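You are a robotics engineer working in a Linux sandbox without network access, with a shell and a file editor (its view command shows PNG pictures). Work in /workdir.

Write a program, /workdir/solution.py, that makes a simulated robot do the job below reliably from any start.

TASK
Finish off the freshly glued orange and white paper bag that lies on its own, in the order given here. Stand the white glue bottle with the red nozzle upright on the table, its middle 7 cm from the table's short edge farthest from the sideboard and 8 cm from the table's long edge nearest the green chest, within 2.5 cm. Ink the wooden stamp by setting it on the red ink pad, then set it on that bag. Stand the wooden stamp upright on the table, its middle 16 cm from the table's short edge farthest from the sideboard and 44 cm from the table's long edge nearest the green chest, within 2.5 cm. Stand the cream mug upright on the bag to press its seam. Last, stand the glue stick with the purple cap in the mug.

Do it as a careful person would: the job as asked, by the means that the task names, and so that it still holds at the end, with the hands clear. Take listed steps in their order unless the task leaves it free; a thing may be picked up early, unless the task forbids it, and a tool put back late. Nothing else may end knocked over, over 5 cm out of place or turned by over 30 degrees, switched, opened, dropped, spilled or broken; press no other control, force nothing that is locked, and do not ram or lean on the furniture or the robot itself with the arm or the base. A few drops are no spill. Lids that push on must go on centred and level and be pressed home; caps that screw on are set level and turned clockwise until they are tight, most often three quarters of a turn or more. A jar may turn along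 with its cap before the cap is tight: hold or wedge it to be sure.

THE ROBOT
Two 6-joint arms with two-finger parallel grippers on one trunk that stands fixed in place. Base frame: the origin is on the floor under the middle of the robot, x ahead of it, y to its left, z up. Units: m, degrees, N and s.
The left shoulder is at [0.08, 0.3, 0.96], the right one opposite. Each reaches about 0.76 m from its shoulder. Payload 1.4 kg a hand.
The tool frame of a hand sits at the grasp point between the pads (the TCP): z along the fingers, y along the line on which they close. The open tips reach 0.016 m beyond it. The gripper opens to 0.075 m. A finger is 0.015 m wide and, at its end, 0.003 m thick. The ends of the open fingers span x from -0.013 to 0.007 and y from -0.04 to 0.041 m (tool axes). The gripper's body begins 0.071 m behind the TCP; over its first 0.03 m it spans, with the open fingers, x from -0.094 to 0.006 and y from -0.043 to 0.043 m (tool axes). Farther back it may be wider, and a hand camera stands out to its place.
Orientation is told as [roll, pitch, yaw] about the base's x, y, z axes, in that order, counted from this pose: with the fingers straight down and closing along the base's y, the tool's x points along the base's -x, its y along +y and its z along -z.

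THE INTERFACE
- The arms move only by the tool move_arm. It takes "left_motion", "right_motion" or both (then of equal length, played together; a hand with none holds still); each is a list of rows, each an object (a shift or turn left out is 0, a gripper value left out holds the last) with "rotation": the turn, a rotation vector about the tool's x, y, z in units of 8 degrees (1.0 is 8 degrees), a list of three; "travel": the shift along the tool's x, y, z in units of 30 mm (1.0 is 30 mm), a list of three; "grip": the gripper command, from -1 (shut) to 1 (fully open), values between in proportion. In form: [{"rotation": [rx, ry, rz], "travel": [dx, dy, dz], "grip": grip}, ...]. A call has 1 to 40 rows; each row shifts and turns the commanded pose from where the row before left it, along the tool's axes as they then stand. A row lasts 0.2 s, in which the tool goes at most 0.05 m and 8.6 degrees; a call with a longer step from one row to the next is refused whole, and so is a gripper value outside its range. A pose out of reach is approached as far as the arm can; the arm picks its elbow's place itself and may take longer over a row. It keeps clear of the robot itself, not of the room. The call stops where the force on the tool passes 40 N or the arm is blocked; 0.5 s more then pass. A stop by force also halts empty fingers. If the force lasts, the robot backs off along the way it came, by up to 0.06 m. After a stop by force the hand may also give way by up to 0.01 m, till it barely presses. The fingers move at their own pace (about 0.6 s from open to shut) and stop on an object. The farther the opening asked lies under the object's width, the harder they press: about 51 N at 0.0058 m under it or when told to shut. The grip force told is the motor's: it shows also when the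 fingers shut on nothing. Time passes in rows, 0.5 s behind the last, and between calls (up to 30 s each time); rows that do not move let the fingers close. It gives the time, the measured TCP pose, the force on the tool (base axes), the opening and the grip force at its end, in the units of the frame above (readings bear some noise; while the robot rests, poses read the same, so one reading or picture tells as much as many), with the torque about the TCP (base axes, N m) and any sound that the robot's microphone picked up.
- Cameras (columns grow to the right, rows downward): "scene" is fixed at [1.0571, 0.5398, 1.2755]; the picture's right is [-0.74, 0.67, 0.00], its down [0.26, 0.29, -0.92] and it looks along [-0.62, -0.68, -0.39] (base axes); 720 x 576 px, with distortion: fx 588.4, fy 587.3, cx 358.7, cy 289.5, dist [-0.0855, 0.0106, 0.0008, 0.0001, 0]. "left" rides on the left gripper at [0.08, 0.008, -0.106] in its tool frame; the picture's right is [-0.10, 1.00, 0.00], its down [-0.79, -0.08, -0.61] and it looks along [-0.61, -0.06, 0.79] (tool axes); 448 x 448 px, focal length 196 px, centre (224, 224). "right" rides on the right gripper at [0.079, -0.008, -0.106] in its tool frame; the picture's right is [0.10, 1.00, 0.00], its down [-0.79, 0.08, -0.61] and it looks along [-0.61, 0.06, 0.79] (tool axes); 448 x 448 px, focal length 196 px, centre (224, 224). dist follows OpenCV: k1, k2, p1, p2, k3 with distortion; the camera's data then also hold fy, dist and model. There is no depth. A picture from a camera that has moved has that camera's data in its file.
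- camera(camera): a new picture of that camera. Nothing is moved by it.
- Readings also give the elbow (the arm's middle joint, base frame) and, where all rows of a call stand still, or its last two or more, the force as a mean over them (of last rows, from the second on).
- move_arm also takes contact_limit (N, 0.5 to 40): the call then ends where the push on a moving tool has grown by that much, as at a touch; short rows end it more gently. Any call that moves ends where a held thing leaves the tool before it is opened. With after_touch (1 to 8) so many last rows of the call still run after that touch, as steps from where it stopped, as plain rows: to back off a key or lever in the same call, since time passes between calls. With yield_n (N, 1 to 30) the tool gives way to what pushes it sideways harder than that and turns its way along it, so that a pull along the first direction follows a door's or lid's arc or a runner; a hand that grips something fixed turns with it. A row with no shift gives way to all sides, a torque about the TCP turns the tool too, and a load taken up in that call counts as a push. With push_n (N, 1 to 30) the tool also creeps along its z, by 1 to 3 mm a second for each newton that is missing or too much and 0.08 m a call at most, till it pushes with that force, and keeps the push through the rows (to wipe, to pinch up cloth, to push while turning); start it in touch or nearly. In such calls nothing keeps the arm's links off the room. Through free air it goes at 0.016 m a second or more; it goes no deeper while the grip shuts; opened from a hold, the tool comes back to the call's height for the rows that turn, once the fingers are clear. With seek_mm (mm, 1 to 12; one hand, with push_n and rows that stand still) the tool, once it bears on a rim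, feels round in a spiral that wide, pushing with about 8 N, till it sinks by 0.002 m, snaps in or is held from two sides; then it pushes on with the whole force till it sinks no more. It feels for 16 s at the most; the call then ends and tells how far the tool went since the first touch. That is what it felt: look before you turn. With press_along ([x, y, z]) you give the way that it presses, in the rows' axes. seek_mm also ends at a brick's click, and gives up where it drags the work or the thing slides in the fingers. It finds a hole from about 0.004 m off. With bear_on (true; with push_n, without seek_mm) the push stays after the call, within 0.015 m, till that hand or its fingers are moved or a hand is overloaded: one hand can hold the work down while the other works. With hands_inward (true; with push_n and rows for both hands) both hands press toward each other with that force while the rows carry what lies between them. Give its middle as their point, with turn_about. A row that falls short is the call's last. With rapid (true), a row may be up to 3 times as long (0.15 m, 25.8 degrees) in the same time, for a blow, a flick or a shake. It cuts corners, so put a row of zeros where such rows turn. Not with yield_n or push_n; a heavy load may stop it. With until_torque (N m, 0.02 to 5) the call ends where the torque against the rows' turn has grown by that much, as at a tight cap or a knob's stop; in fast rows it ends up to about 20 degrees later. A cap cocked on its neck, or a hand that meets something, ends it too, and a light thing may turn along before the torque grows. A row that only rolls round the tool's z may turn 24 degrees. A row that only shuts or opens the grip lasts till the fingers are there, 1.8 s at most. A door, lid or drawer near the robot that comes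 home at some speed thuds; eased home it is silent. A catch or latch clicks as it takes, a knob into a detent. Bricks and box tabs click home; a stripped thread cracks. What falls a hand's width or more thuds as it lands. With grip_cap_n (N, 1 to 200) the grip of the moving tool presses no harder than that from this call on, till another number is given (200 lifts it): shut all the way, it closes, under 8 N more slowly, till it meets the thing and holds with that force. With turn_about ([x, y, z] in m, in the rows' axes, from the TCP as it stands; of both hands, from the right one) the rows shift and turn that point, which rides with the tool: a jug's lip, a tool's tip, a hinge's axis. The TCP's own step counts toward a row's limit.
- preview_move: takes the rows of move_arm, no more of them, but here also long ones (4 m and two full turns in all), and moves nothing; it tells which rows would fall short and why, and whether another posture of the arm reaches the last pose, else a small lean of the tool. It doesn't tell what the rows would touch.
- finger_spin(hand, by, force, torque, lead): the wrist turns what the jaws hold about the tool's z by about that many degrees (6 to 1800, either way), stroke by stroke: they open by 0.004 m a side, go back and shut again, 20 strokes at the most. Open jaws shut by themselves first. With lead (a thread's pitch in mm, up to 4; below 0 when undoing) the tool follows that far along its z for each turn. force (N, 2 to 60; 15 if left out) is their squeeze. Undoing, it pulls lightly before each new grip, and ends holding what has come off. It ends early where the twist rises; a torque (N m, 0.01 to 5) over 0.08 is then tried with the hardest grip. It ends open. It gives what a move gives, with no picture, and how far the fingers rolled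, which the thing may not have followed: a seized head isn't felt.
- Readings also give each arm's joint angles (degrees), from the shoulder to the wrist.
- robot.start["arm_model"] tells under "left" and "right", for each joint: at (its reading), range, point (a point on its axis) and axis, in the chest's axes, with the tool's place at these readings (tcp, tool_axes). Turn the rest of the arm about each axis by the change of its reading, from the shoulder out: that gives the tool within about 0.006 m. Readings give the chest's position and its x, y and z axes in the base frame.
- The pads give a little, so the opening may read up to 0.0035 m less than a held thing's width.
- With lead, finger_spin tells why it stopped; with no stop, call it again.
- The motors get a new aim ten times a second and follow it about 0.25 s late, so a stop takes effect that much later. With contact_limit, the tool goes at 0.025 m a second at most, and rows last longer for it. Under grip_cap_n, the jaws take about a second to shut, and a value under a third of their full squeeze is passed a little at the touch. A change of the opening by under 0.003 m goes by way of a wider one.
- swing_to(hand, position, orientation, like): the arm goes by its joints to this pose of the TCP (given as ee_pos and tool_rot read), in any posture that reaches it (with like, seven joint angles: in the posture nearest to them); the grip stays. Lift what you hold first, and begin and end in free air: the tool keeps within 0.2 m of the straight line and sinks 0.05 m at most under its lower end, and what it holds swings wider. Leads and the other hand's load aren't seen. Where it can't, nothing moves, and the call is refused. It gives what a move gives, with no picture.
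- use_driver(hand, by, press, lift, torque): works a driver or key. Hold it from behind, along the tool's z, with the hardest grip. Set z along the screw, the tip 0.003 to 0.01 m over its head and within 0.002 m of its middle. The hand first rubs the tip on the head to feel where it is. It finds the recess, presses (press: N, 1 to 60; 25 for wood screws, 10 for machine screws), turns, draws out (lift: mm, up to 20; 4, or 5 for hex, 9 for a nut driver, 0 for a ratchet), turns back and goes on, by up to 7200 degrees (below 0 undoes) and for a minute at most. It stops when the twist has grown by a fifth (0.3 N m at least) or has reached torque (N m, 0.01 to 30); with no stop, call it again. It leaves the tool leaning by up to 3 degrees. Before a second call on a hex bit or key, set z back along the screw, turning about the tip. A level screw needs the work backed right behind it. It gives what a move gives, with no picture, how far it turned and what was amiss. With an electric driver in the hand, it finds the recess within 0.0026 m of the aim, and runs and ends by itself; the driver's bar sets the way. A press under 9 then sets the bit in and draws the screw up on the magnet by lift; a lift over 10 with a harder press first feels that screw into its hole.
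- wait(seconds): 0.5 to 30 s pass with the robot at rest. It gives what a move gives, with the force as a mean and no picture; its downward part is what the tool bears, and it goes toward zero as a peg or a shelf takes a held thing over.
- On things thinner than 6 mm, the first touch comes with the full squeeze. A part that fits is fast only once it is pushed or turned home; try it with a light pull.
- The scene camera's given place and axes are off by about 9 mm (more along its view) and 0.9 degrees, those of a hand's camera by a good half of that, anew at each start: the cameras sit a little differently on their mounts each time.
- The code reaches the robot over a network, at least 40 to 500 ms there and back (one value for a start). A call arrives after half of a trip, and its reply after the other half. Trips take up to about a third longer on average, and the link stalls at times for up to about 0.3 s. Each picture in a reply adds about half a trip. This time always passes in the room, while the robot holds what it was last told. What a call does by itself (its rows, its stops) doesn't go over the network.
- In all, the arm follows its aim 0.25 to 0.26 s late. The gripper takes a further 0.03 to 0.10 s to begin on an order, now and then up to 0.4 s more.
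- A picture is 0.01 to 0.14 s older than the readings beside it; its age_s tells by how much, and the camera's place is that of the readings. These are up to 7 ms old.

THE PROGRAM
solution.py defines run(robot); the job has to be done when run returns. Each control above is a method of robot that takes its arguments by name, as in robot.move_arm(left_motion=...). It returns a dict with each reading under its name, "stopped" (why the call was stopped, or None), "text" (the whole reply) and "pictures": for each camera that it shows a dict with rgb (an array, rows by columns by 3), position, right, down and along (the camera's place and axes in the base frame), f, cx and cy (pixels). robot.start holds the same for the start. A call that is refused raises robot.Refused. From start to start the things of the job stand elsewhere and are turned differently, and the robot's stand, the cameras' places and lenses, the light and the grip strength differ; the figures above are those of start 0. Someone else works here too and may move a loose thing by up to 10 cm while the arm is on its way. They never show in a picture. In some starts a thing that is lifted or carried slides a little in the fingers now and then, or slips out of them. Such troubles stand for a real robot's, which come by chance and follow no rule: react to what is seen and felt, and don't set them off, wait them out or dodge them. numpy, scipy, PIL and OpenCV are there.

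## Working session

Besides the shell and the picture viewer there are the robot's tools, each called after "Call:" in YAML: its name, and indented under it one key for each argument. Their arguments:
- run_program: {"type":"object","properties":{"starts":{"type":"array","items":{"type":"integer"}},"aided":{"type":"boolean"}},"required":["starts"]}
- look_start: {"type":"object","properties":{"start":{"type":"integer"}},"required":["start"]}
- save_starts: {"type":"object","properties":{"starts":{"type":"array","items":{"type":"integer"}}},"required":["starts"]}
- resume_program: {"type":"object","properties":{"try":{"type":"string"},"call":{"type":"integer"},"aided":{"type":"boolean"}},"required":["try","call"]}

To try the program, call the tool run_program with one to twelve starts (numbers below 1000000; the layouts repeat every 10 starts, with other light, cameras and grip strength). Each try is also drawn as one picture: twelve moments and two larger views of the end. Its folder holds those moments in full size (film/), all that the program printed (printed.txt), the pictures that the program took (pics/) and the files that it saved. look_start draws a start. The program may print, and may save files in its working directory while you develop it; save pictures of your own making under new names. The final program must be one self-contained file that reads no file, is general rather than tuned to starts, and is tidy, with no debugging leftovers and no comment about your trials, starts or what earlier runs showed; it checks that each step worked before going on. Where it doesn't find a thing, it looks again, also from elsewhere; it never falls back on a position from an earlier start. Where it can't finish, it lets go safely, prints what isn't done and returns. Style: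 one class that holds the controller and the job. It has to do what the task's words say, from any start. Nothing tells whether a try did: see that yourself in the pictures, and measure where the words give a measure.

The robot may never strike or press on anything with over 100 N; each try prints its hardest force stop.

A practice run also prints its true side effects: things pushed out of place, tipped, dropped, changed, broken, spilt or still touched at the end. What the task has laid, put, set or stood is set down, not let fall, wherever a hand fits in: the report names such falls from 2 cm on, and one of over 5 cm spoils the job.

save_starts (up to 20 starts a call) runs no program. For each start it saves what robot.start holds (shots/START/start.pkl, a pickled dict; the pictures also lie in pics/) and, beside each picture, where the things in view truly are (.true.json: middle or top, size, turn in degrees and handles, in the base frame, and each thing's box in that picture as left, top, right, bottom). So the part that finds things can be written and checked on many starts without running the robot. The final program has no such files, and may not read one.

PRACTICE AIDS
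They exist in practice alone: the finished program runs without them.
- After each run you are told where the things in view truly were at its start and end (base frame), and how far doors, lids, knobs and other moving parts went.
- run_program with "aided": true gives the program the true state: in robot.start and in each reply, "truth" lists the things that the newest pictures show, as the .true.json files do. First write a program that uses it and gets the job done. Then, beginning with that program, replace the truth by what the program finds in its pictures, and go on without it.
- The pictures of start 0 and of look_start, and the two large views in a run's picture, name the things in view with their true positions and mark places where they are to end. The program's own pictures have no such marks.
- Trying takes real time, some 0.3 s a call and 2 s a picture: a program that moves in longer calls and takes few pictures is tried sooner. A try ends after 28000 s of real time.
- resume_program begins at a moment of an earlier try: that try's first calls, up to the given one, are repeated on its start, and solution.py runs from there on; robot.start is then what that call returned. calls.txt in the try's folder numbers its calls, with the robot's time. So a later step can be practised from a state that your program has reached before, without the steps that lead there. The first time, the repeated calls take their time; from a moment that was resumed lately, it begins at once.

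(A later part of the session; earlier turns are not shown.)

```bash
cd /workdir; wc -l dev/p*.py solution.py; df -h /tmp /workdir; free -m; du -sh /tmp 2>/dev/null
```

```text
   137 dev/p0.py
   234 dev/p1.py
   292 dev/p2.py
   367 dev/p3.py
   248 dev/p4.py
   506 dev/p5.py
  1879 solution.py
  3663 total
Filesystem      Size  Used Avail Use% Mounted on
/dev/vda        252G  7.8G   74G  10% /
/dev/vda        252G  7.8G   74G  10% /
               total        used        free      shared  buff/cache   available
Mem:            3984         344        2785          13        1082        3639
Swap:              0           0           0
591M	/tmp
```

```bash
cd /workdir; cat dev/p0.py dev/p1.py
```

```text
"""Finishes the glued paper bag: bottle up, stamp inked and used, mug on the bag, stick in the mug.

The arms' readings and the cameras' places are only roughly true, so the robot first calibrates
itself by matching the tablecloth between the hand cameras and the scene camera. Things are found
by fitting their shapes to the pictures. Every step is a planned pick and place that is looked at
before, during and after, and is repeated if it did not hold.

Poses are 4 x 4 matrices in the base frame, lengths are in metres and angles in radians.
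"""
import itertools
from functools import partial
from types import SimpleNamespace as Record

import cv2
import numpy as np
from scipy.spatial import cKDTree
from scipy.spatial.transform import Rotation

HANDS = ("left", "right")
JOINTS = [0, 1, 3, 4, 5, 6]  # the third of the seven readings belongs to no joint
UP = np.array([0.0, 0.0, 1.0])
FULL_OPENING = 0.075
BEAM = np.array([[-0.05, -0.44, 0.79], [0.168, 0.44, 0.86]])  # the bar that carries the shoulders
PAD_MIDDLE = -0.003  # the tool's x at the middle of the tapering finger pads
FRICTION = np.radians([0.2, 0.25, 0.4, 0.3, 0.3, 0.3])  # how far each joint stays behind its aim
STRETCH_FRICTION = np.radians([0, 1.1, 0, 0, 0, 0])  # and how much more for each metre of reach
DIP = 0.018  # how far a moving hand may sink under its path, for each metre of reach

TABLE_TOP = 0.75
CLOTH_HUE = np.array([1.08, 1.0, 1.0])  # the checked cloth's mean red, green and blue, in proportion
EDGE_ROUNDING = 0.008  # the cloth curves out of sight this far inside the table's edge
BOTTLE_PLACE = (0.08, 0.07)  # from the long edge by the chest, from the short edge
STAMP_PLACE = (0.44, 0.16)
MUG_FLOOR = 0.009
CLUTTER_HEIGHT = 0.025  # taken for all else that lies on the cloth
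STANDOFF = 0.085  # the open hand comes from and leaves to this far from a grasp
LIFT = 0.035  # a thing is first lifted this far
MOST_TRIES = 12  # at one step
STILL_THERE = 0.9  # this share of the agreement that finds a thing is enough at its known place
NEAR_MISSES = 0.019 * np.array([(1, 0, 0), (0, 1, 0), (-1, 0, 0), (0, -1, 0)])  # tried round a thing that fits poorly

# How a held thing may have moved in the fingers, as (swing about their closing line, slide downward).
LOAD_GUESSES = [(0, 0), (0.25, 0), (-0.25, 0), (0, 0.012), (0.55, 0), (-0.55, 0), (0.25, 0.015), (-0.25, 0.015),
                (0, 0.025), (0.9, 0), (-0.9, 0), (1.3, 0), (-1.3, 0)]
LOAD_SPREAD = [0.005, 0.002, 0.005, 0.04, 0.12, 0.06]  # how far off each guess may be, in the tool's axes
FIRM_SPREAD = [0.003, 0.0015, 0.003, 0.015, 0.025, 0.025]  # the same for a thing that has not moved

# The first looks, as (point on the table, camera's place) for the left arm; the right one mirrors them.
SURVEY = [((0.42, 0.27), (0.34, 0.3, 1.08)), ((0.66, 0.24), (0.46, 0.28, 1.06)),
          ((0.68, 0.0), (0.48, 0.13, 1.02)), ((0.42, 0.0), (0.38, 0.1, 1.06))]

# Pictures are matched in a plan view: their projection on this grid in the table's plane.
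CELL = 0.002
GRID = np.stack(np.meshgrid(np.arange(0.1, 1.0, CELL), np.arange(-0.75, 0.75, CELL), [TABLE_TOP],
                            indexing="ij"), -1)[:, :, 0].astype(np.float32)

# Expected size of the errors that the calibration estimates.
SCENE_SPREAD = [0.009] * 3 + [0.011] * 3  # the scene camera's shift and turn
ARM_SPREAD = [0.025] * 6 + [0.002, 0.003, 0.012, 0.01] + [0.002] * 3 + [0.006] * 3  # offsets, sag, tool
VIEW_SPREAD = np.array([0.0012] * 3 + [0.005] * 3)  # what the arm's model leaves unexplained


class BagFinisher:
    """The controller and the job."""

    def __init__(self, robot):
        self.robot = robot
        self.reading = dict(robot.start)
        self.random = np.random.default_rng(0)
        self.arms = {hand: self.build_arm(hand) for hand in HANDS}
        self.things = self.build_things()
        self.error_spread = np.array(SCENE_SPREAD + 2 * ARM_SPREAD)
        self.error = np.zeros(len(self.error_spread))
        self.error_covariance = np.diag(self.error_spread ** 2)
        self.gains = {camera: np.ones(3) for camera in ("scene",) + HANDS}  # white balance
        self.scenes = []  # scene pictures, oldest first
        self.matched = []  # hand pictures that the calibration rests on
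        self.reference = None  # the scene pictures' plan view
        self.table = None  # pose of the table's corner
        self.cloth = None  # grid cells seen to be bare cloth
        self.on_cloth = None  # grid cells within the cloth's bounds
        self.clutter = np.zeros((0, 3))  # points on whatever else stands on the table
        self.failed_grasps = []  # tool poses at which a pick went wrong

    # ------------------------------------------------------------------ geometry

    @staticmethod
    def pose(position=(0, 0, 0), turn=(0, 0, 0), axes=None):
        """Poses from positions and either rotation vectors or matrices."""
        if axes is None:
            turn = np.asarray(turn, float)
            axes = Rotation.from_rotvec(turn.reshape(-1, 3)).as_matrix().reshape(turn.shape + (3,))
        position = np.asarray(position, float)
        pose = np.zeros(np.broadcast_shapes(position.shape[:-1], axes.shape[:-2]) + (4, 4))
        pose[..., :3, :3], pose[..., :3, 3], pose[..., 3, 3] = axes, position, 1
        return pose

    @staticmethod
    def apply(pose, points):
        return np.atleast_2d(points) @ np.swapaxes(pose[..., :3, :3], -1, -2) + pose[..., None, :3, 3]

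    @staticmethod
    def shifted(pose, shift):
        pose = pose.copy()
        pose[..., :3, 3] += shift
        return pose

    @staticmethod
    def displaced(pose, change):
        """The pose shifted by change[:3] and turned about its own origin by change[3:]."""
        pose = pose.copy()
        pose[:3, :3] = Rotation.from_rotvec(change[3:]).as_matrix() @ pose[:3, :3]
        pose[:3, 3] += change[:3]
        return pose

    @staticmethod
    def difference(target, pose):
        """The change that displaces pose to target."""
        turn = Rotation.from_matrix(target[:3, :3] @ pose[:3, :3].T).as_rotvec()
        return np.r_[target[:3, 3] - pose[:3, 3], turn]

    @staticmethod
    def point_motion(points, centre):
        """How points move with a small shift and a small turn about centre (n x 3 x 6)."""
        turning = np.cross(np.eye(3), (points - centre)[:, None]).transpose(0, 2, 1)
        return np.concatenate([np.broadcast_to(np.eye(3), turning.shape), turning], 2)

    @staticmethod
    def blur(image, sigma):
        return cv2.GaussianBlur(image.astype(np.float32), (0, 0), sigma)

    @staticmethod
    def sample(image, pixels):
        """The image at these pixel places (rows x columns x 2), zero outside it."""
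        pixels = np.clip(pixels - 0.5, -9, 2000).astype(np.float32)
        return cv2.remap(image, pixels[..., 0], pixels[..., 1], cv2.INTER_LINEAR)

    # ------------------------------------------------------------------ the things' shapes

    @staticmethod
    def lathe(colour, profile, half=(1, 1), squareness=2, sides=24):
        """A convex part: rings at the profile's (height, radius), stretched by half."""
        angle = (np.arange(sides) + 0.5) * 2 * np.pi / sides
        ring = np.c_[np.cos(angle), np.sin(angle)]
        ring = np.sign(ring) * np.abs(ring) ** (2 / squareness) * half
        rings = np.array([np.c_[ring * radius, np.full(sides, z)] for z, radius in profile])
        return Record(colour=colour, rings=rings, corners=rings.reshape(-1, 3))

    @staticmethod
    def hold(height, width, opening, force, leans, radius=0, first=0, step=15, backs=(0,), cost=0, play=0.006):
        """A place to pinch a thing.

        first and step give the fingers' azimuths and backs how far they stop short. Shut jaws that stand wider
        than width and play have caught something else.
        """
        return Record(height=height, width=width, opening=opening, force=force, leans=leans, radius=radius,
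                      first=np.radians(first), step=np.radians(step), backs=backs, cost=cost, play=play)

    def build_thing(self, name, parts, sure, key, rests, holds=(), labels=()):
        """sure is the agreement with pictures that counts as found, key the point that is searched for
        first, and rests are the (turn, height) in which the thing can rest."""
        surface, probes = [], {}
        for part in parts:
            for low, high in zip(part.rings, part.rings[1:]):
                steps = int(np.linalg.norm(high - low, axis=1).max() / 0.003) + 2
                surface.append(np.linspace(low, high, steps).reshape(-1, 3))
            outer = part.rings[np.ptp(part.rings, axis=1).any(1)]
            rings = np.linspace(outer[0], outer[-1], 3)[:, ::outer.shape[1] // 6].reshape(-1, 3)
            inner = 0.7 * rings + 0.3 * rings.mean(0)
            probes.setdefault(part.colour, []).extend(inner if np.ptp(inner) > 0.09 or part is parts[0] else inner[::3])
        surface = np.concatenate(surface)
        surface = surface[np.unique(np.rint(surface / 0.003), axis=0, return_index=True)[1]]
        foot = np.ptp(parts[0].corners, axis=0) / 2 + (0.013, 0.013, 0)
        surround = [foot * (x, y, 1) for x in np.linspace(-1, 1, 5) for y in np.linspace(-1, 1, 5) if 1 in (abs(x), abs(y))]
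        rests = [self.pose((0, 0, height), np.radians(turn)) for turn, height in rests]
        return Record(name=name, parts=parts, surface=surface, tree=cKDTree(surface), surround=np.array(surround),
                      probes={colour: np.array(points) for colour, points in probes.items()}, key=np.array(key),
                      middle=(surface.min(0) + surface.max(0)) / 2, rests=rests, flat=not holds, holds=holds,
                      round=np.ptp(np.ptp(surface[:, :2], axis=0)) < 0.005, labels=labels, sure=sure,
                      pose=None, held=False, missing=True, placed=False)

    def build_things(self):
        """Each thing's origin is in the middle of its foot, with z along its upright axis."""
        lathe, upright = self.lathe, ((0, 0, 0), 0)
        bottle = [
            lathe("white", [(0, 0), (0, 0.86), (0.005, 1), (0.076, 1), (0.083, 0.86), (0.088, 0.55)],
                  (0.0265, 0.015), 3.2, 36),
            lathe("white", [(0.088, 0.015), (0.103, 0.015), (0.103, 0)]),
            lathe("red", [(0.108, 0.0085), (0.12, 0.0075), (0.133, 0.004), (0.135, 0.002)], sides=12)]
        stamp = [
            lathe("wood", [(0.004, 0), (0.004, 1), (0.018, 1), (0.018, 0)], (0.03, 0.0148), 12, 36),
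            lathe("wood", [(0.018, 0.0085), (0.036, 0.007)], sides=12),
            lathe("wood", [(0.036, 0.007), (0.05, 0.0127), (0.058, 0.0155), (0.065, 0.016),
                           (0.072, 0.0125), (0.078, 0.002)])]
        stamp_labels = [Record(corners=np.array(list(itertools.product((-0.026, 0.026), [side], (0.003, 0.0165)))),
                               facing=np.array([0, side, 0])) for side in (-0.015, 0.015)]
        mug = [lathe("cream", [(0, 0), (0, 0.036), (0.005, 0.039), (0.095, 0.039), (0.095, 0.0345),
                               (MUG_FLOOR, 0.0345), (MUG_FLOOR, 0)], sides=64)]
        bow = np.array([(0.039, 0, 0.075), (0.059, 0, 0.075), (0.072, 0, 0.059), (0.069, 0, 0.038),
                        (0.055, 0, 0.024), (0.039, 0, 0.021)])
        for start, end in zip(bow, bow[1:]):
            tube = lathe("cream", [(0, 0.0052), (np.linalg.norm(end - start), 0.0052)], sides=12)
            place = self.pose(start, (0, np.arctan2(*(end - start)[::2]), 0))
            mug.append(Record(colour="cream", rings=self.apply(place, tube.rings),
                              corners=self.apply(place, tube.corners)))
        stick = [lathe("pale", [(0, 0), (0, 0.0122), (0.059, 0.0122)]),
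                 lathe("purple", [(0.059, 0.012), (0.094, 0.012), (0.097, 0.009), (0.097, 0)])]
        pad = [lathe("ink", [(0, 1), (0, 1), (0, 0)], (0.0517, 0.033), 60)]
        bag = [lathe("paper", [(0, 1), (0, 1), (0, 0)], (0.0825, 0.0525), 200)]
        leans = np.arange(-64, 65, 8)
        bottle_holds = [self.hold(height, width, FULL_OPENING, 25, np.arange(-110, 111, 5), first=first, step=180,
                                  backs=(0.002, 0.006, 0.009), cost=8 * abs(height - 0.05))
                        for height in (0.048, 0.062) for first, width in ((90, 0.053), (0, 0.03))]
        things = [
            self.build_thing("glue stick", stick, 0.5, (0, 0, 0.078), [upright, ((90, 0, 0), 0.012)],
                             [self.hold(0.084, 0.024, 0.06, 25, leans, backs=(0.002, 0.007), play=0.002),
                              self.hold(0.084, 0.024, 0.038, 25, leans, backs=(0.007,), cost=1, play=0.002)]),
            self.build_thing("glue bottle", bottle, 0.55, (0, 0, 0.118),
                             [upright, ((90, 0, 0), 0.015), ((0, 90, 0), 0.0265)], bottle_holds),
            self.build_thing("stamp", stamp, 0.55, (0, 0, 0.06), [upright, ((88, 0, 0), 0.0148), ((0, 104, 0), 0.032)],
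                             [self.hold(0.063, 0.032, 0.068, 40, leans, backs=(-0.002, 0.005))], stamp_labels),
            self.build_thing("mug", mug, 0.62, (0, 0, 0.06), [upright, ((90, 0, 0), 0.039)],
                             [self.hold(0.082, 0.006, 0.036, 200, leans, radius=0.0367),
                              self.hold(0.087, 0.006, 0.036, 200, (-72, -64, 64, 72), radius=0.0367, cost=3)]),
            self.build_thing("ink pad", pad, 0.75, (0, 0, 0), [((0, 0, 0), 0.014)]),
            self.build_thing("bag", bag, 0.86, (0, 0, 0), [((0, 0, 0), 0.002)])]
        return {thing.name: thing for thing in things}

    # ------------------------------------------------------------------ the arms' model

    def build_arm(self, hand):
        model = self.reading["arm_model"][hand]
        points, axes = np.array(model["point"])[JOINTS], np.array(model["axis"])[JOINTS]
        angles, sense = np.radians(model["at"])[JOINTS], np.sign(axes[0, 2])
        outward = np.array([np.cos(sense * angles[0]), np.sin(sense * angles[0]), 0])
        forearm = points[3] - points[2]
        wrist = points[4] + axes[4] * ((points[5] - points[4]) @ axes[4])
        tool = self.read_pose(hand)
        first = len(SCENE_SPREAD) + len(ARM_SPREAD) * HANDS.index(hand)
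        mount = np.linalg.inv(tool) @ self.camera_pose(self.reading["pictures"][hand])
        return Record(
            hand=hand, sense=sense, limits=np.radians(model["range"])[JOINTS],
            base=np.r_[points[0, :2], points[1, 2]] + self.reading["chest position"],
            shoulder=(points[1] - points[0]) @ outward, upper=np.linalg.norm(points[2] - points[1]),
            fore=np.linalg.norm(forearm), wrist=np.linalg.norm(wrist - points[3]),
            kink=np.arctan2(forearm @ outward, forearm[2]) - angles[1] - angles[2],
            tcp=np.array(model["tool_axes"]) @ (model["tcp"] - wrist),
            errors=np.arange(first, first + len(ARM_SPREAD)), given_mount=mount, mount=mount,
            command=tool, residual=(np.zeros(3), np.zeros(6)), load=None, hold=None, grasp=None)

    def read_pose(self, hand):
        turn = Rotation.from_euler("xyz", self.reading[hand + "_tool_rot"], degrees=True)
        return self.pose(self.reading[hand + "_ee_pos"], axes=turn.as_matrix() * [-1, 1, -1])

    def opening(self, arm):
        return self.reading[arm.hand + "_grip_width"]

    def chain(self, arm, angles):
        """For joint angles (... x 6): a point on and the direction of each axis, and the tool's pose."""
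        swing, roll, spin = (arm.sense * angles[..., i, None] for i in (0, 4, 5))
        outward = np.concatenate([np.cos(swing), np.sin(swing), 0 * swing], -1)
        across = np.cross(UP, outward)
        slopes = np.cumsum(angles[..., 1:4], -1)

        def along(slope):
            return np.sin(slope)[..., None] * outward + np.cos(slope)[..., None] * UP

        shoulder = arm.base + arm.shoulder * outward
        elbow = shoulder + arm.upper * along(slopes[..., 0])
        bend = elbow + arm.fore * along(slopes[..., 1] + arm.kink)
        wrist = bend + arm.wrist * along(slopes[..., 2])
        hinge = along(slopes[..., 2] + np.pi / 2)
        roll = roll - arm.sense * np.pi / 2
        z = np.cos(roll) * along(slopes[..., 2]) - np.sin(roll) * across
        x = np.cos(spin) * hinge + np.sin(spin) * np.cross(z, hinge)
        axes = np.stack([x, np.cross(z, x), z], -1)
        points = np.stack([arm.base + 0 * wrist, shoulder, elbow, bend, wrist, wrist], -2)
        directions = np.stack([UP + 0 * z, across, across, across, hinge, z], -2)
        return points, directions, self.pose(wrist + axes @ arm.tcp, axes=axes)

    @staticmethod
    def solve(arm, poses):
        """Joint angles for tool poses, and how far they stay from any limit (below 0: out of reach)."""
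        x, z = poses[..., :3, 0], poses[..., :3, 2]
        wrist = poses[..., :3, 3] - poses[..., :3, :3] @ arm.tcp - arm.base
        swing = np.arctan2(wrist[..., 1], wrist[..., 0])
        cos, sin = np.cos(swing), np.sin(swing)
        slope = np.arctan2(z[..., 0] * cos + z[..., 1] * sin, z[..., 2]) % (2 * np.pi)
        roll = np.pi / 2 - arm.sense * np.arcsin(np.clip(z[..., 1] * cos - z[..., 0] * sin, -1, 1))
        hinge = np.stack([np.cos(slope) * cos, np.cos(slope) * sin, -np.sin(slope)], -1)
        spin = arm.sense * np.arctan2((np.cross(hinge, x) * z).sum(-1), (hinge * x).sum(-1))
        out = np.hypot(wrist[..., 0], wrist[..., 1]) - arm.shoulder - arm.wrist * np.sin(slope)
        height = wrist[..., 2] - arm.wrist * np.cos(slope)
        stretch = (out ** 2 + height ** 2 - arm.upper ** 2 - arm.fore ** 2) / (2 * arm.upper * arm.fore)
        fold = np.arccos(np.clip(stretch, -1, 1))
        lean = np.arctan2(out, height) - np.arctan2(arm.fore * np.sin(fold), arm.upper + arm.fore * np.cos(fold))
        elbow = fold - arm.kink
        angles = np.stack([arm.sense * swing, lean, elbow, slope - lean - elbow, roll, spin], -1)
        slack = np.minimum(angles - arm.limits[:, 0], arm.limits[:, 1] - angles).min(-1)
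        return angles, np.minimum(slack, (fold - 0.25) / 2.5)

    def error_effects(self, arm, read):
        """How each of the arm's errors displaces the tool from where it is read (6 x errors)."""
        points, directions, _ = self.chain(arm, self.solve(arm, read)[0])
        twists = np.c_[np.cross(directions, read[:3, 3] - points), directions]
        masses = [(1.4, points[1:3].mean(0)), (1.0, points[2:4].mean(0)), (0.8, points[4]),
                  (0.8, points[4] + 0.07 * directions[5])]
        sag = [twists[joint] * sum(np.cross(place - points[joint], -9.8 * mass * UP) @ directions[joint]
                                   for mass, place in masses[joint - 1:]) for joint in range(1, 5)]
        return np.c_[twists.T, np.array(sag).T, np.kron(np.eye(2), read[:3, :3])]

    def tool_error(self, arm, read):
        """The calibrated error, with what the last picture showed beyond it if that was taken nearby."""
        place, residual = arm.residual
        nearness = np.exp(-(np.linalg.norm(read[:3, 3] - place) / 0.15) ** 2)
        return self.error_effects(arm, read) @ self.error[arm.errors] + nearness * residual

    def tool(self, arm):
        """Where the tool truly is."""
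        read = self.read_pose(arm.hand)
        return self.displaced(read, self.tool_error(arm, read))

    def as_read(self, arm, pose):
        """What the arm reads when its tool truly is at pose."""
        read = pose
        for _ in range(2):
            read = self.displaced(pose, -self.tool_error(arm, read))
        return read

    @staticmethod
    def gripper_parts(opening):
        """The gripper as convex parts in the tool frame; only the fingers' outlines are exact."""
        def finger(side, colour, *sections):
            corners = [(x, side * (opening / 2 + y), z) for z, back, thick, back_thick in sections
                       for x, y in ((0.003, 0), (0.003, thick), (back, 0), (back, back_thick))]
            return Record(colour=colour, corners=np.array(corners))

        def block(*spans):
            return Record(colour=None, corners=np.array(list(itertools.product(*spans))))

        tip, waist, root = (0.016, -0.002, 0.0028, 0.0025), (-0.04, -0.041, 0.022, 0.008), (-0.062, -0.09, 0.029, 0.02)
        return ([finger(side, "steel", tip, waist) for side in (-1, 1)]
                + [finger(side, None, waist, root) for side in (-1, 1)]
                + [block((0.003, -0.09), (-0.052, 0.052), (-0.056, -0.09)),
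                   block((-0.012, -0.07), (-0.03, 0.03), (-0.09, -0.15))])

    @staticmethod
    def hand_spheres(opening):
        """Spheres (x, y, z, radius) in the tool frame that fill the fingers, body and camera."""
        spheres = []
        for z in (0.014, 0.009, 0.004, -0.002, -0.009, -0.017, -0.026, -0.037, -0.05):
            radius = np.interp(-z, (-0.016, 0.05), (0.0015, 0.013))
            back = np.interp(-z, (-0.016, 0, 0.037, 0.05), (-0.006, -0.014, -0.045, -0.08))
            count = int((0.005 - back - 2 * radius) / max(1.4 * radius, 0.004)) + 2
            for x, side in itertools.product(np.linspace(back + radius, 0.005 - radius, count), (-1, 1)):
                spheres.append((x, side * (opening / 2 + radius), z, radius))
        spheres += [(x, y, -0.074, 0.026) for x in np.linspace(-0.078, -0.012, 4)
                    for y in np.linspace(-0.04, 0.04, 5)]
        spheres += [(-0.044, 0, z, 0.04) for z in (-0.1, -0.125, -0.15, -0.175)]
        spheres += [(x, 0, -0.108, 0.016) for x in (0, 0.02, 0.04, 0.06)]
        return np.array(spheres + [(0.085, 0, -0.109, 0.027), (-0.08, 0, -0.1, 0.032)])

    def arm_spheres(self, arm, poses, opening):
        """Centres (poses x spheres x 3) and radii of spheres that fill the hand and the forearm."""
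        hand = self.hand_spheres(opening)
        points, directions, _ = self.chain(arm, self.solve(arm, poses)[0])
        links = np.linspace(points[:, 3], points[:, 2], 6, axis=1)
        motor = points[:, 4:5] - 0.06 * directions[:, 4:5]
        centres = np.concatenate([self.apply(poses, hand[:, :3]), links, motor], 1)
        return centres, np.r_[hand[:, 3], np.full(7, 0.05)]
```

```bash
cd /workdir; cat dev/p2.py
```

```text
    # ------------------------------------------------------------------ pictures

    def camera_pose(self, picture):
        left, _, right = np.linalg.svd(np.array([picture[key] for key in ("right", "down", "along")]).T)
        return self.pose(picture["position"], axes=left @ right)

    def make_view(self, name, picture):
        """A picture with its lens, the pose at which it was read and the pixels free of the robot."""
        arm = self.arms.get(name)
        view = Record(camera=name, arm=arm, rgb=np.asarray(picture["rgb"]), read=self.camera_pose(picture), colours={},
                      focal=np.array([picture["f"], picture.get("fy", picture["f"])]),
                      centre=np.array([picture["cx"], picture["cy"]]),
                      distortion=np.array(picture.get("dist", np.zeros(5))), change=self.error[:6].copy())
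        if arm:
            view.read = view.read @ np.linalg.inv(arm.given_mount)
            view.effects = self.error_effects(arm, view.read)
            view.change, view.opening = view.effects @ self.error[arm.errors], self.opening(arm)
        self.place_view(view)
        robot = np.zeros(view.rgb.shape[:2], np.uint8)
        for other in self.arms.values():
            if other is arm:
                robot |= cv2.dilate(self.silhouette(view, self.gripper_parts(view.opening), view.origin),
                                    np.ones((7, 7) if self.matched else (21, 21)))
                continue
            centres, radii = self.arm_spheres(other, self.tool(other)[None], self.opening(other))
            for pixel, depth, radius in zip(*self.project(view, centres[0]), radii):
                if depth > 0.06:
                    cv2.circle(robot, np.int32(pixel).tolist(), int(view.focal[0] * (radius + 0.006) / depth), 1, -1)
        view.free = (1 - robot).astype(np.float32)
        for thing in self.things.values():
            if thing.pose is not None and not thing.flat:
                robot |= cv2.dilate(self.silhouette(view, thing.parts, thing.pose), np.ones((7, 7)))
        view.bare = 1 - robot
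        return view

    def balanced(self, view):
        """The picture without its grain and its camera's colour cast, which burnt-out pixels do not have."""
        image = self.blur(view.rgb, 0.6)
        unburnt = np.clip((255 - image.min(-1, keepdims=True)) / 60, 0, 1)
        return image * (1 + np.float32(self.gains[view.camera] - 1) * unburnt)

    def place_view(self, view):
        view.origin = self.displaced(view.read, view.change)
        view.pose = view.origin @ view.arm.mount if view.arm else view.origin

    def take_view(self, name):
        """A new picture; once the robot is calibrated, it refines the calibration too."""
        view = self.make_view(name, self.robot.camera(camera=name)["pictures"][name])
        if not view.arm:
            self.scenes = self.scenes[:2] + [view]
        elif self.matched:
            for old in self.matched:
                old.colours = {}
            self.locate_view(view)
        return view

    @staticmethod
    def distort(view, flat):
        k1, k2, p1, p2, k3 = view.distortion
        x, y = flat[..., 0], flat[..., 1]
        r = np.minimum(x * x + y * y, 2)
        gain = 1 + r * (k1 + r * (k2 + r * k3))
        return np.stack([x * gain + 2 * p1 * x * y + p2 * (r + 2 * x * x),
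                         y * gain + 2 * p2 * x * y + p1 * (r + 2 * y * y)], -1)

    def project(self, view, points):
        """Pixels and depths of points; points behind the camera land far outside the picture."""
        local = (points - view.pose[:3, 3].astype(points.dtype)) @ view.pose[:3, :3].astype(points.dtype)
        depth = local[..., 2]
        flat = np.where(depth[..., None] > 0.005, local[..., :2] / np.maximum(depth, 0.005)[..., None], 20)
        return (self.distort(view, flat) if view.distortion.any() else flat) * view.focal + view.centre, depth

    def on_table(self, view, pixels):
        """Where the rays through pixels meet the table's plane."""
        flat = seen = (pixels - view.centre) / view.focal
        for _ in range(4 * view.distortion.any()):
            flat = flat + seen - self.distort(view, flat)
        rays = np.c_[flat, np.ones(len(flat))] @ view.pose[:3, :3].T
        return view.pose[:3, 3] + rays * (TABLE_TOP - view.pose[2, 3]) / rays[:, 2:]

    def plane_motion(self, view, points):
        """How points seen on the table's plane move as the view is displaced (n x 2 x 6)."""
        rays = points - view.pose[:3, 3]
        onto_plane = np.eye(3) - rays[:, :, None] * UP / rays[:, 2, None, None]
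        return (onto_plane @ self.point_motion(points, view.origin[:3, 3]))[:, :2]

    def silhouette(self, view, parts, pose):
        mask = np.zeros(view.rgb.shape[:2], np.uint8)
        for part in parts:
            pixels, depth = self.project(view, self.apply(pose, part.corners))
            if (depth > 0.005).sum() > 2:
                corners = np.int32(np.clip(pixels[depth > 0.005] - 0.5, -2000, 2000) * 8)
                cv2.fillConvexPoly(mask, cv2.convexHull(corners), 1, shift=3)
        return mask

    # ------------------------------------------------------------------ calibration

    def plan_view(self, view):
        """The picture laid on the table's plane: where cloth and other things are, and the check pattern."""
        pixels, depth = self.project(view, GRID)
        image = self.sample(self.balanced(view), pixels)
        footprint = depth ** 2 / (view.focal[0] * (view.pose[2, 3] - TABLE_TOP))
        seen = cv2.erode(np.uint8((self.sample(np.float32(view.bare), pixels) > 0.99) & (footprint < 0.009)), np.ones((3, 3))) > 0
        light = image.sum(-1) + 12
        redness, warmth = (image[..., 0] - image[..., 1]) / light, (image[..., 1] - image[..., 2]) / light
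        plain = seen & (np.abs(warmth + 0.01) < 0.05) & (light < 480) & (np.abs(redness - 0.03) < 0.25)
        checked = (self.blur(plain & (redness < -0.025), 6) > 0.05) & (self.blur(plain & (redness > 0.05), 6) > 0.05)
        cloth = cv2.morphologyEx(np.uint8(plain & checked), cv2.MORPH_CLOSE, np.ones((3, 3))).astype(np.float32)
        other = seen & ~plain & (light > 90) & (cloth == 0)
        inner = cv2.erode(cloth, np.ones((3, 3)))

        def mean(values, sigma):
            return self.blur(values * inner, sigma) / (self.blur(inner, sigma) + 1e-4)

        pattern = []
        for values, sigma, weight in ((redness, 7, 1.0), (np.log(light), 3, 0.6)):
            detail = mean(values, 1) - mean(values, sigma)
            pattern.append(weight * inner * np.clip(detail / np.sqrt(mean(detail ** 2, 7) + 2e-5), -2, 2))
        return Record(image=image, seen=seen, inner=inner, layout=cloth - other, pattern=np.stack(pattern, -1))

    def balance(self, views):
        """Sets each camera's gains so that it sees the cloth in its usual hue."""
        for camera, gains in self.gains.items():
            plans = [self.plan_view(view) for view in views if view.camera == camera]
            cloth = np.concatenate([plan.image[plan.inner > 0] for plan in plans])
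            if len(cloth) > 1000:
                gains *= CLOTH_HUE * cloth[:, 1].mean() / cloth.mean(0)
        for view in views:
            view.colours = {}

    def update_reference(self):
        plans = [self.plan_view(view) for view in self.scenes]
        count = sum(plan.inner for plan in plans)
        self.reference = Record(pattern=sum(plan.pattern for plan in plans) / np.maximum(count, 1)[..., None],
                                inner=np.minimum(count, 1), change=self.error[:6].copy(),
                                layout=np.clip(sum(plan.layout for plan in plans), -1, 1))

    def correlate(self, plan, reach, with_layout=False):
        """For patches of a plan view: how well each fits the reference at shifts of up to reach cells.

        The check repeats; the layout of cloth and other things tells which repeat is the right one.
        """
        half, reference = 10, self.reference
        size, span = (2 * half + 1,) * 2, half + reach
        cover = cv2.blur(plan.inner * cv2.blur(reference.inner, (reach, reach)), size)
        known = cv2.blur(np.abs(plan.layout * reference.layout), size)
        own_energy, energy = (plan.pattern ** 2).sum(-1), (reference.pattern ** 2).sum(-1)
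        points, fits = [], []
        for i, j in itertools.product(*(range(span, length - span, 12) for length in cover.shape)):
            if cover[i, j] < 0.35 and not (with_layout and known[i, j] > 0.5):
                continue
            patch = np.s_[i - half:i + half + 1, j - half:j + half + 1]
            window = np.s_[i - span:i + span + 1, j - span:j + span + 1]

            def slide(fixed, moving):
                return cv2.matchTemplate(fixed[window], moving[patch], cv2.TM_CCORR)

            fit = slide(reference.pattern, plan.pattern) / np.sqrt(
                (slide(energy, plan.inner) + 25) * (slide(reference.inner, own_energy) + 25))
            fits.append(fit + 0.7 * slide(reference.layout, plan.layout) / np.prod(size) if with_layout else fit)
            weight = plan.inner[patch] * reference.inner[patch] + 1e-3
            points.append((GRID[patch] * weight[..., None]).sum((0, 1), float) / weight.sum(dtype=float))
        return np.reshape(points, (-1, 3)), np.reshape(fits, (-1, 2 * reach + 1, 2 * reach + 1))

    def search_view(self, view):
        """Tries the displacements that the calibration still leaves open and takes the one that fits best."""
        effects = np.zeros((6, len(self.error)))
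        effects[:, view.arm.errors] = view.effects
        scene = self.scenes[0]
        ahead = self.on_table(view, view.centre * np.array([[0.5, 0.2], [1.5, 0.2], [1, 0.6]]))
        effects -= np.linalg.lstsq(self.plane_motion(view, ahead).reshape(6, 6),
                                   self.plane_motion(scene, ahead).reshape(6, 6), rcond=1e-2)[0] @ np.eye(6, len(self.error))
        root = np.linalg.cholesky(effects @ self.error_covariance @ effects.T + np.diag((1.5 * VIEW_SPREAD) ** 2))
        spread = np.linalg.norm(self.plane_motion(view, ahead) @ root, axis=2).mean()
        reach = int(np.clip(3 * spread / CELL, 7, 32))
        points, fits = self.correlate(self.plan_view(view), reach, with_layout=True)
        if len(points) < 8:
            return 0
        motion = self.plane_motion(view, points) @ root / CELL
        patches = np.arange(len(points))[:, None]

        def score(tries):
            cells = np.clip(np.rint(motion @ tries.T).astype(int) + reach, 0, 2 * reach)
            return fits[patches, cells[:, 0], cells[:, 1]].sum(0) - 0.2 * (tries ** 2).sum(1)

        tries = self.random.normal(size=(30 * reach ** 2, 6))
        tries = tries[np.argsort(-score(tries))[:3 * reach]]
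        step = np.linalg.cholesky(np.linalg.inv(np.einsum("kai,kaj->ij", motion, motion) / len(points) / 6 + 2 * np.eye(6)))
        for size in np.geomspace(0.8, 0.1, 10):
            near = tries[:, None] + size * self.random.normal(size=(len(tries), 40, 6)) @ step.T
            near[:, 0] = tries
            scores = score(near.reshape(-1, 6)).reshape(len(tries), -1)
            tries, scores = near[np.arange(len(tries)), scores.argmax(1)], scores.max(1)
        best = tries[scores.argmax()]
        rivals = np.linalg.norm(motion @ (tries - best).T, axis=1).mean(0) > 6
        view.change = view.change + root @ best
        self.place_view(view)
        return scores.max() - scores[rivals].max(initial=0)

    def match_view(self, view):
        """Pairs the view's pixels with the scene camera's where both show the same bit of cloth."""
        reach, own, theirs = 4, [], []
        for point, fit in zip(*self.correlate(self.plan_view(view), reach)):
            i, j = np.unravel_index(fit.argmax(), fit.shape)
            if fit[i, j] > 0.55 and 0 < min(i, j) and max(i, j) < 2 * reach:
                before, after = fit[[i - 1, i], [j, j - 1]], fit[[i + 1, i], [j, j + 1]]
                peak = (i, j) + (after - before) / (4 * fit[i, j] - 2 * after - 2 * before + 1e-9)
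                own.append(point)
                theirs.append(point + CELL * np.r_[peak - reach, 0])
        if len(own) < 8:
            return False
        scene = Record(**{**vars(self.scenes[0]), "change": self.reference.change})
        self.place_view(scene)
        view.pairs = self.project(view, np.array(own))[0], self.project(scene, np.array(theirs))[0]
        return True

    def adjust(self):
        """Fits the scene camera's, the arms' and each picture's errors to all pixel pairs."""
        count = len(self.error)
        for _ in range(5):
            normal, pull, views = np.diag(self.error_spread ** -2.0), -self.error / self.error_spread ** 2, []
            for view in self.matched:
                own, theirs = self.on_table(view, view.pairs[0]), self.on_table(self.scenes[0], view.pairs[1])
                rows = np.zeros((2 * len(own) + 6, 6 + count))
                rows[:-6, :6] = self.plane_motion(view, own).reshape(-1, 6)
                rows[:-6, 6:12] = -self.plane_motion(self.scenes[0], theirs).reshape(-1, 6)
                rows[-6:, :6], rows[-6:, 6 + view.arm.errors] = np.eye(6), -view.effects
                gaps, residual = (theirs - own)[:, :2], view.change - view.effects @ self.error[view.arm.errors]
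                trust = 1 / (1 + (gaps ** 2).sum(1) / (0.002 ** 2 + np.median((gaps ** 2).sum(1))))
                weights = np.r_[np.repeat(trust, 2) / 0.0015 ** 2, VIEW_SPREAD ** -2.0]
                block, side = rows.T @ (rows * weights[:, None]), rows.T @ (weights * np.r_[gaps.ravel(), -residual])
                inverse = np.linalg.inv(block[:6, :6])
                normal += block[6:, 6:] - block[6:, :6] @ inverse @ block[:6, 6:]
                pull += side[6:] - block[6:, :6] @ inverse @ side[:6]
                views.append((view, inverse @ side[:6], inverse @ block[:6, 6:]))
            self.error_covariance = np.linalg.inv(normal)
            step = self.error_covariance @ pull
            self.error += step
            for view, alone, coupling in views:
                view.change = view.change + alone - coupling @ step
            for view in self.scenes:
                view.change = self.error[:6].copy()
            for view in self.matched + self.scenes:
                self.place_view(view)
        if np.abs(self.error[:6] - self.reference.change).max() > 0.0005:
            self.update_reference()

    def locate_view(self, view):
        """Adds a hand picture to the calibration, if its cloth can be matched beyond doubt."""
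        arm = view.arm
        view.change = view.effects @ self.error[arm.errors]
        self.place_view(view)
        expected = view.change
        if self.search_view(view) > 1.5 and self.match_view(view):
            self.matched.append(view)
            self.adjust()
            arm.residual = view.read[:3, 3], view.change - view.effects @ self.error[arm.errors]
            return True
        view.change = expected
        self.place_view(view)
        return False

    def calibrate_mount(self, arm, views):
        """Finds how the camera sits on the hand from the open fingers' outlines."""
        fingers = Record(name="fingers", parts=self.gripper_parts(views[0].opening), middle=np.zeros(3), labels=())
        camera = self.pose(axes=arm.given_mount[:3, :3])
        fixed = [Record(**{**vars(view), "pose": camera, "free": np.ones_like(view.free)}) for view in views]
        pose, _ = self.fit(fingers, self.pose(-arm.given_mount[:3, 3]), fixed, [0.005] * 3 + [0.006] * 3,
                           reach=0.014, frame=np.eye(4))
        arm.mount = np.linalg.inv(pose) @ camera

    def calibrate(self, views):
        """Calibrates on the given hand pictures, beginning with the one that matches most clearly."""
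        for _ in range(2):
            self.balance(views + self.scenes)
        for arm in self.arms.values():
            self.calibrate_mount(arm, [view for view in views if view.arm is arm])
        self.update_reference()
        views, clarity = [view for view in views if all(view is not old for old in self.matched)], []
        for view in views:
            self.place_view(view)
            clarity.append(self.search_view(view))
        waiting = [views[i] for i in np.argsort(clarity)[::-1]]
        for _ in range(2):
            waiting = [view for view in waiting if not self.locate_view(view)]
        for view in self.matched:
            self.match_view(view)
        self.adjust()
        for view in waiting:
            view.change = view.effects @ self.error[view.arm.errors]
            self.place_view(view)
```

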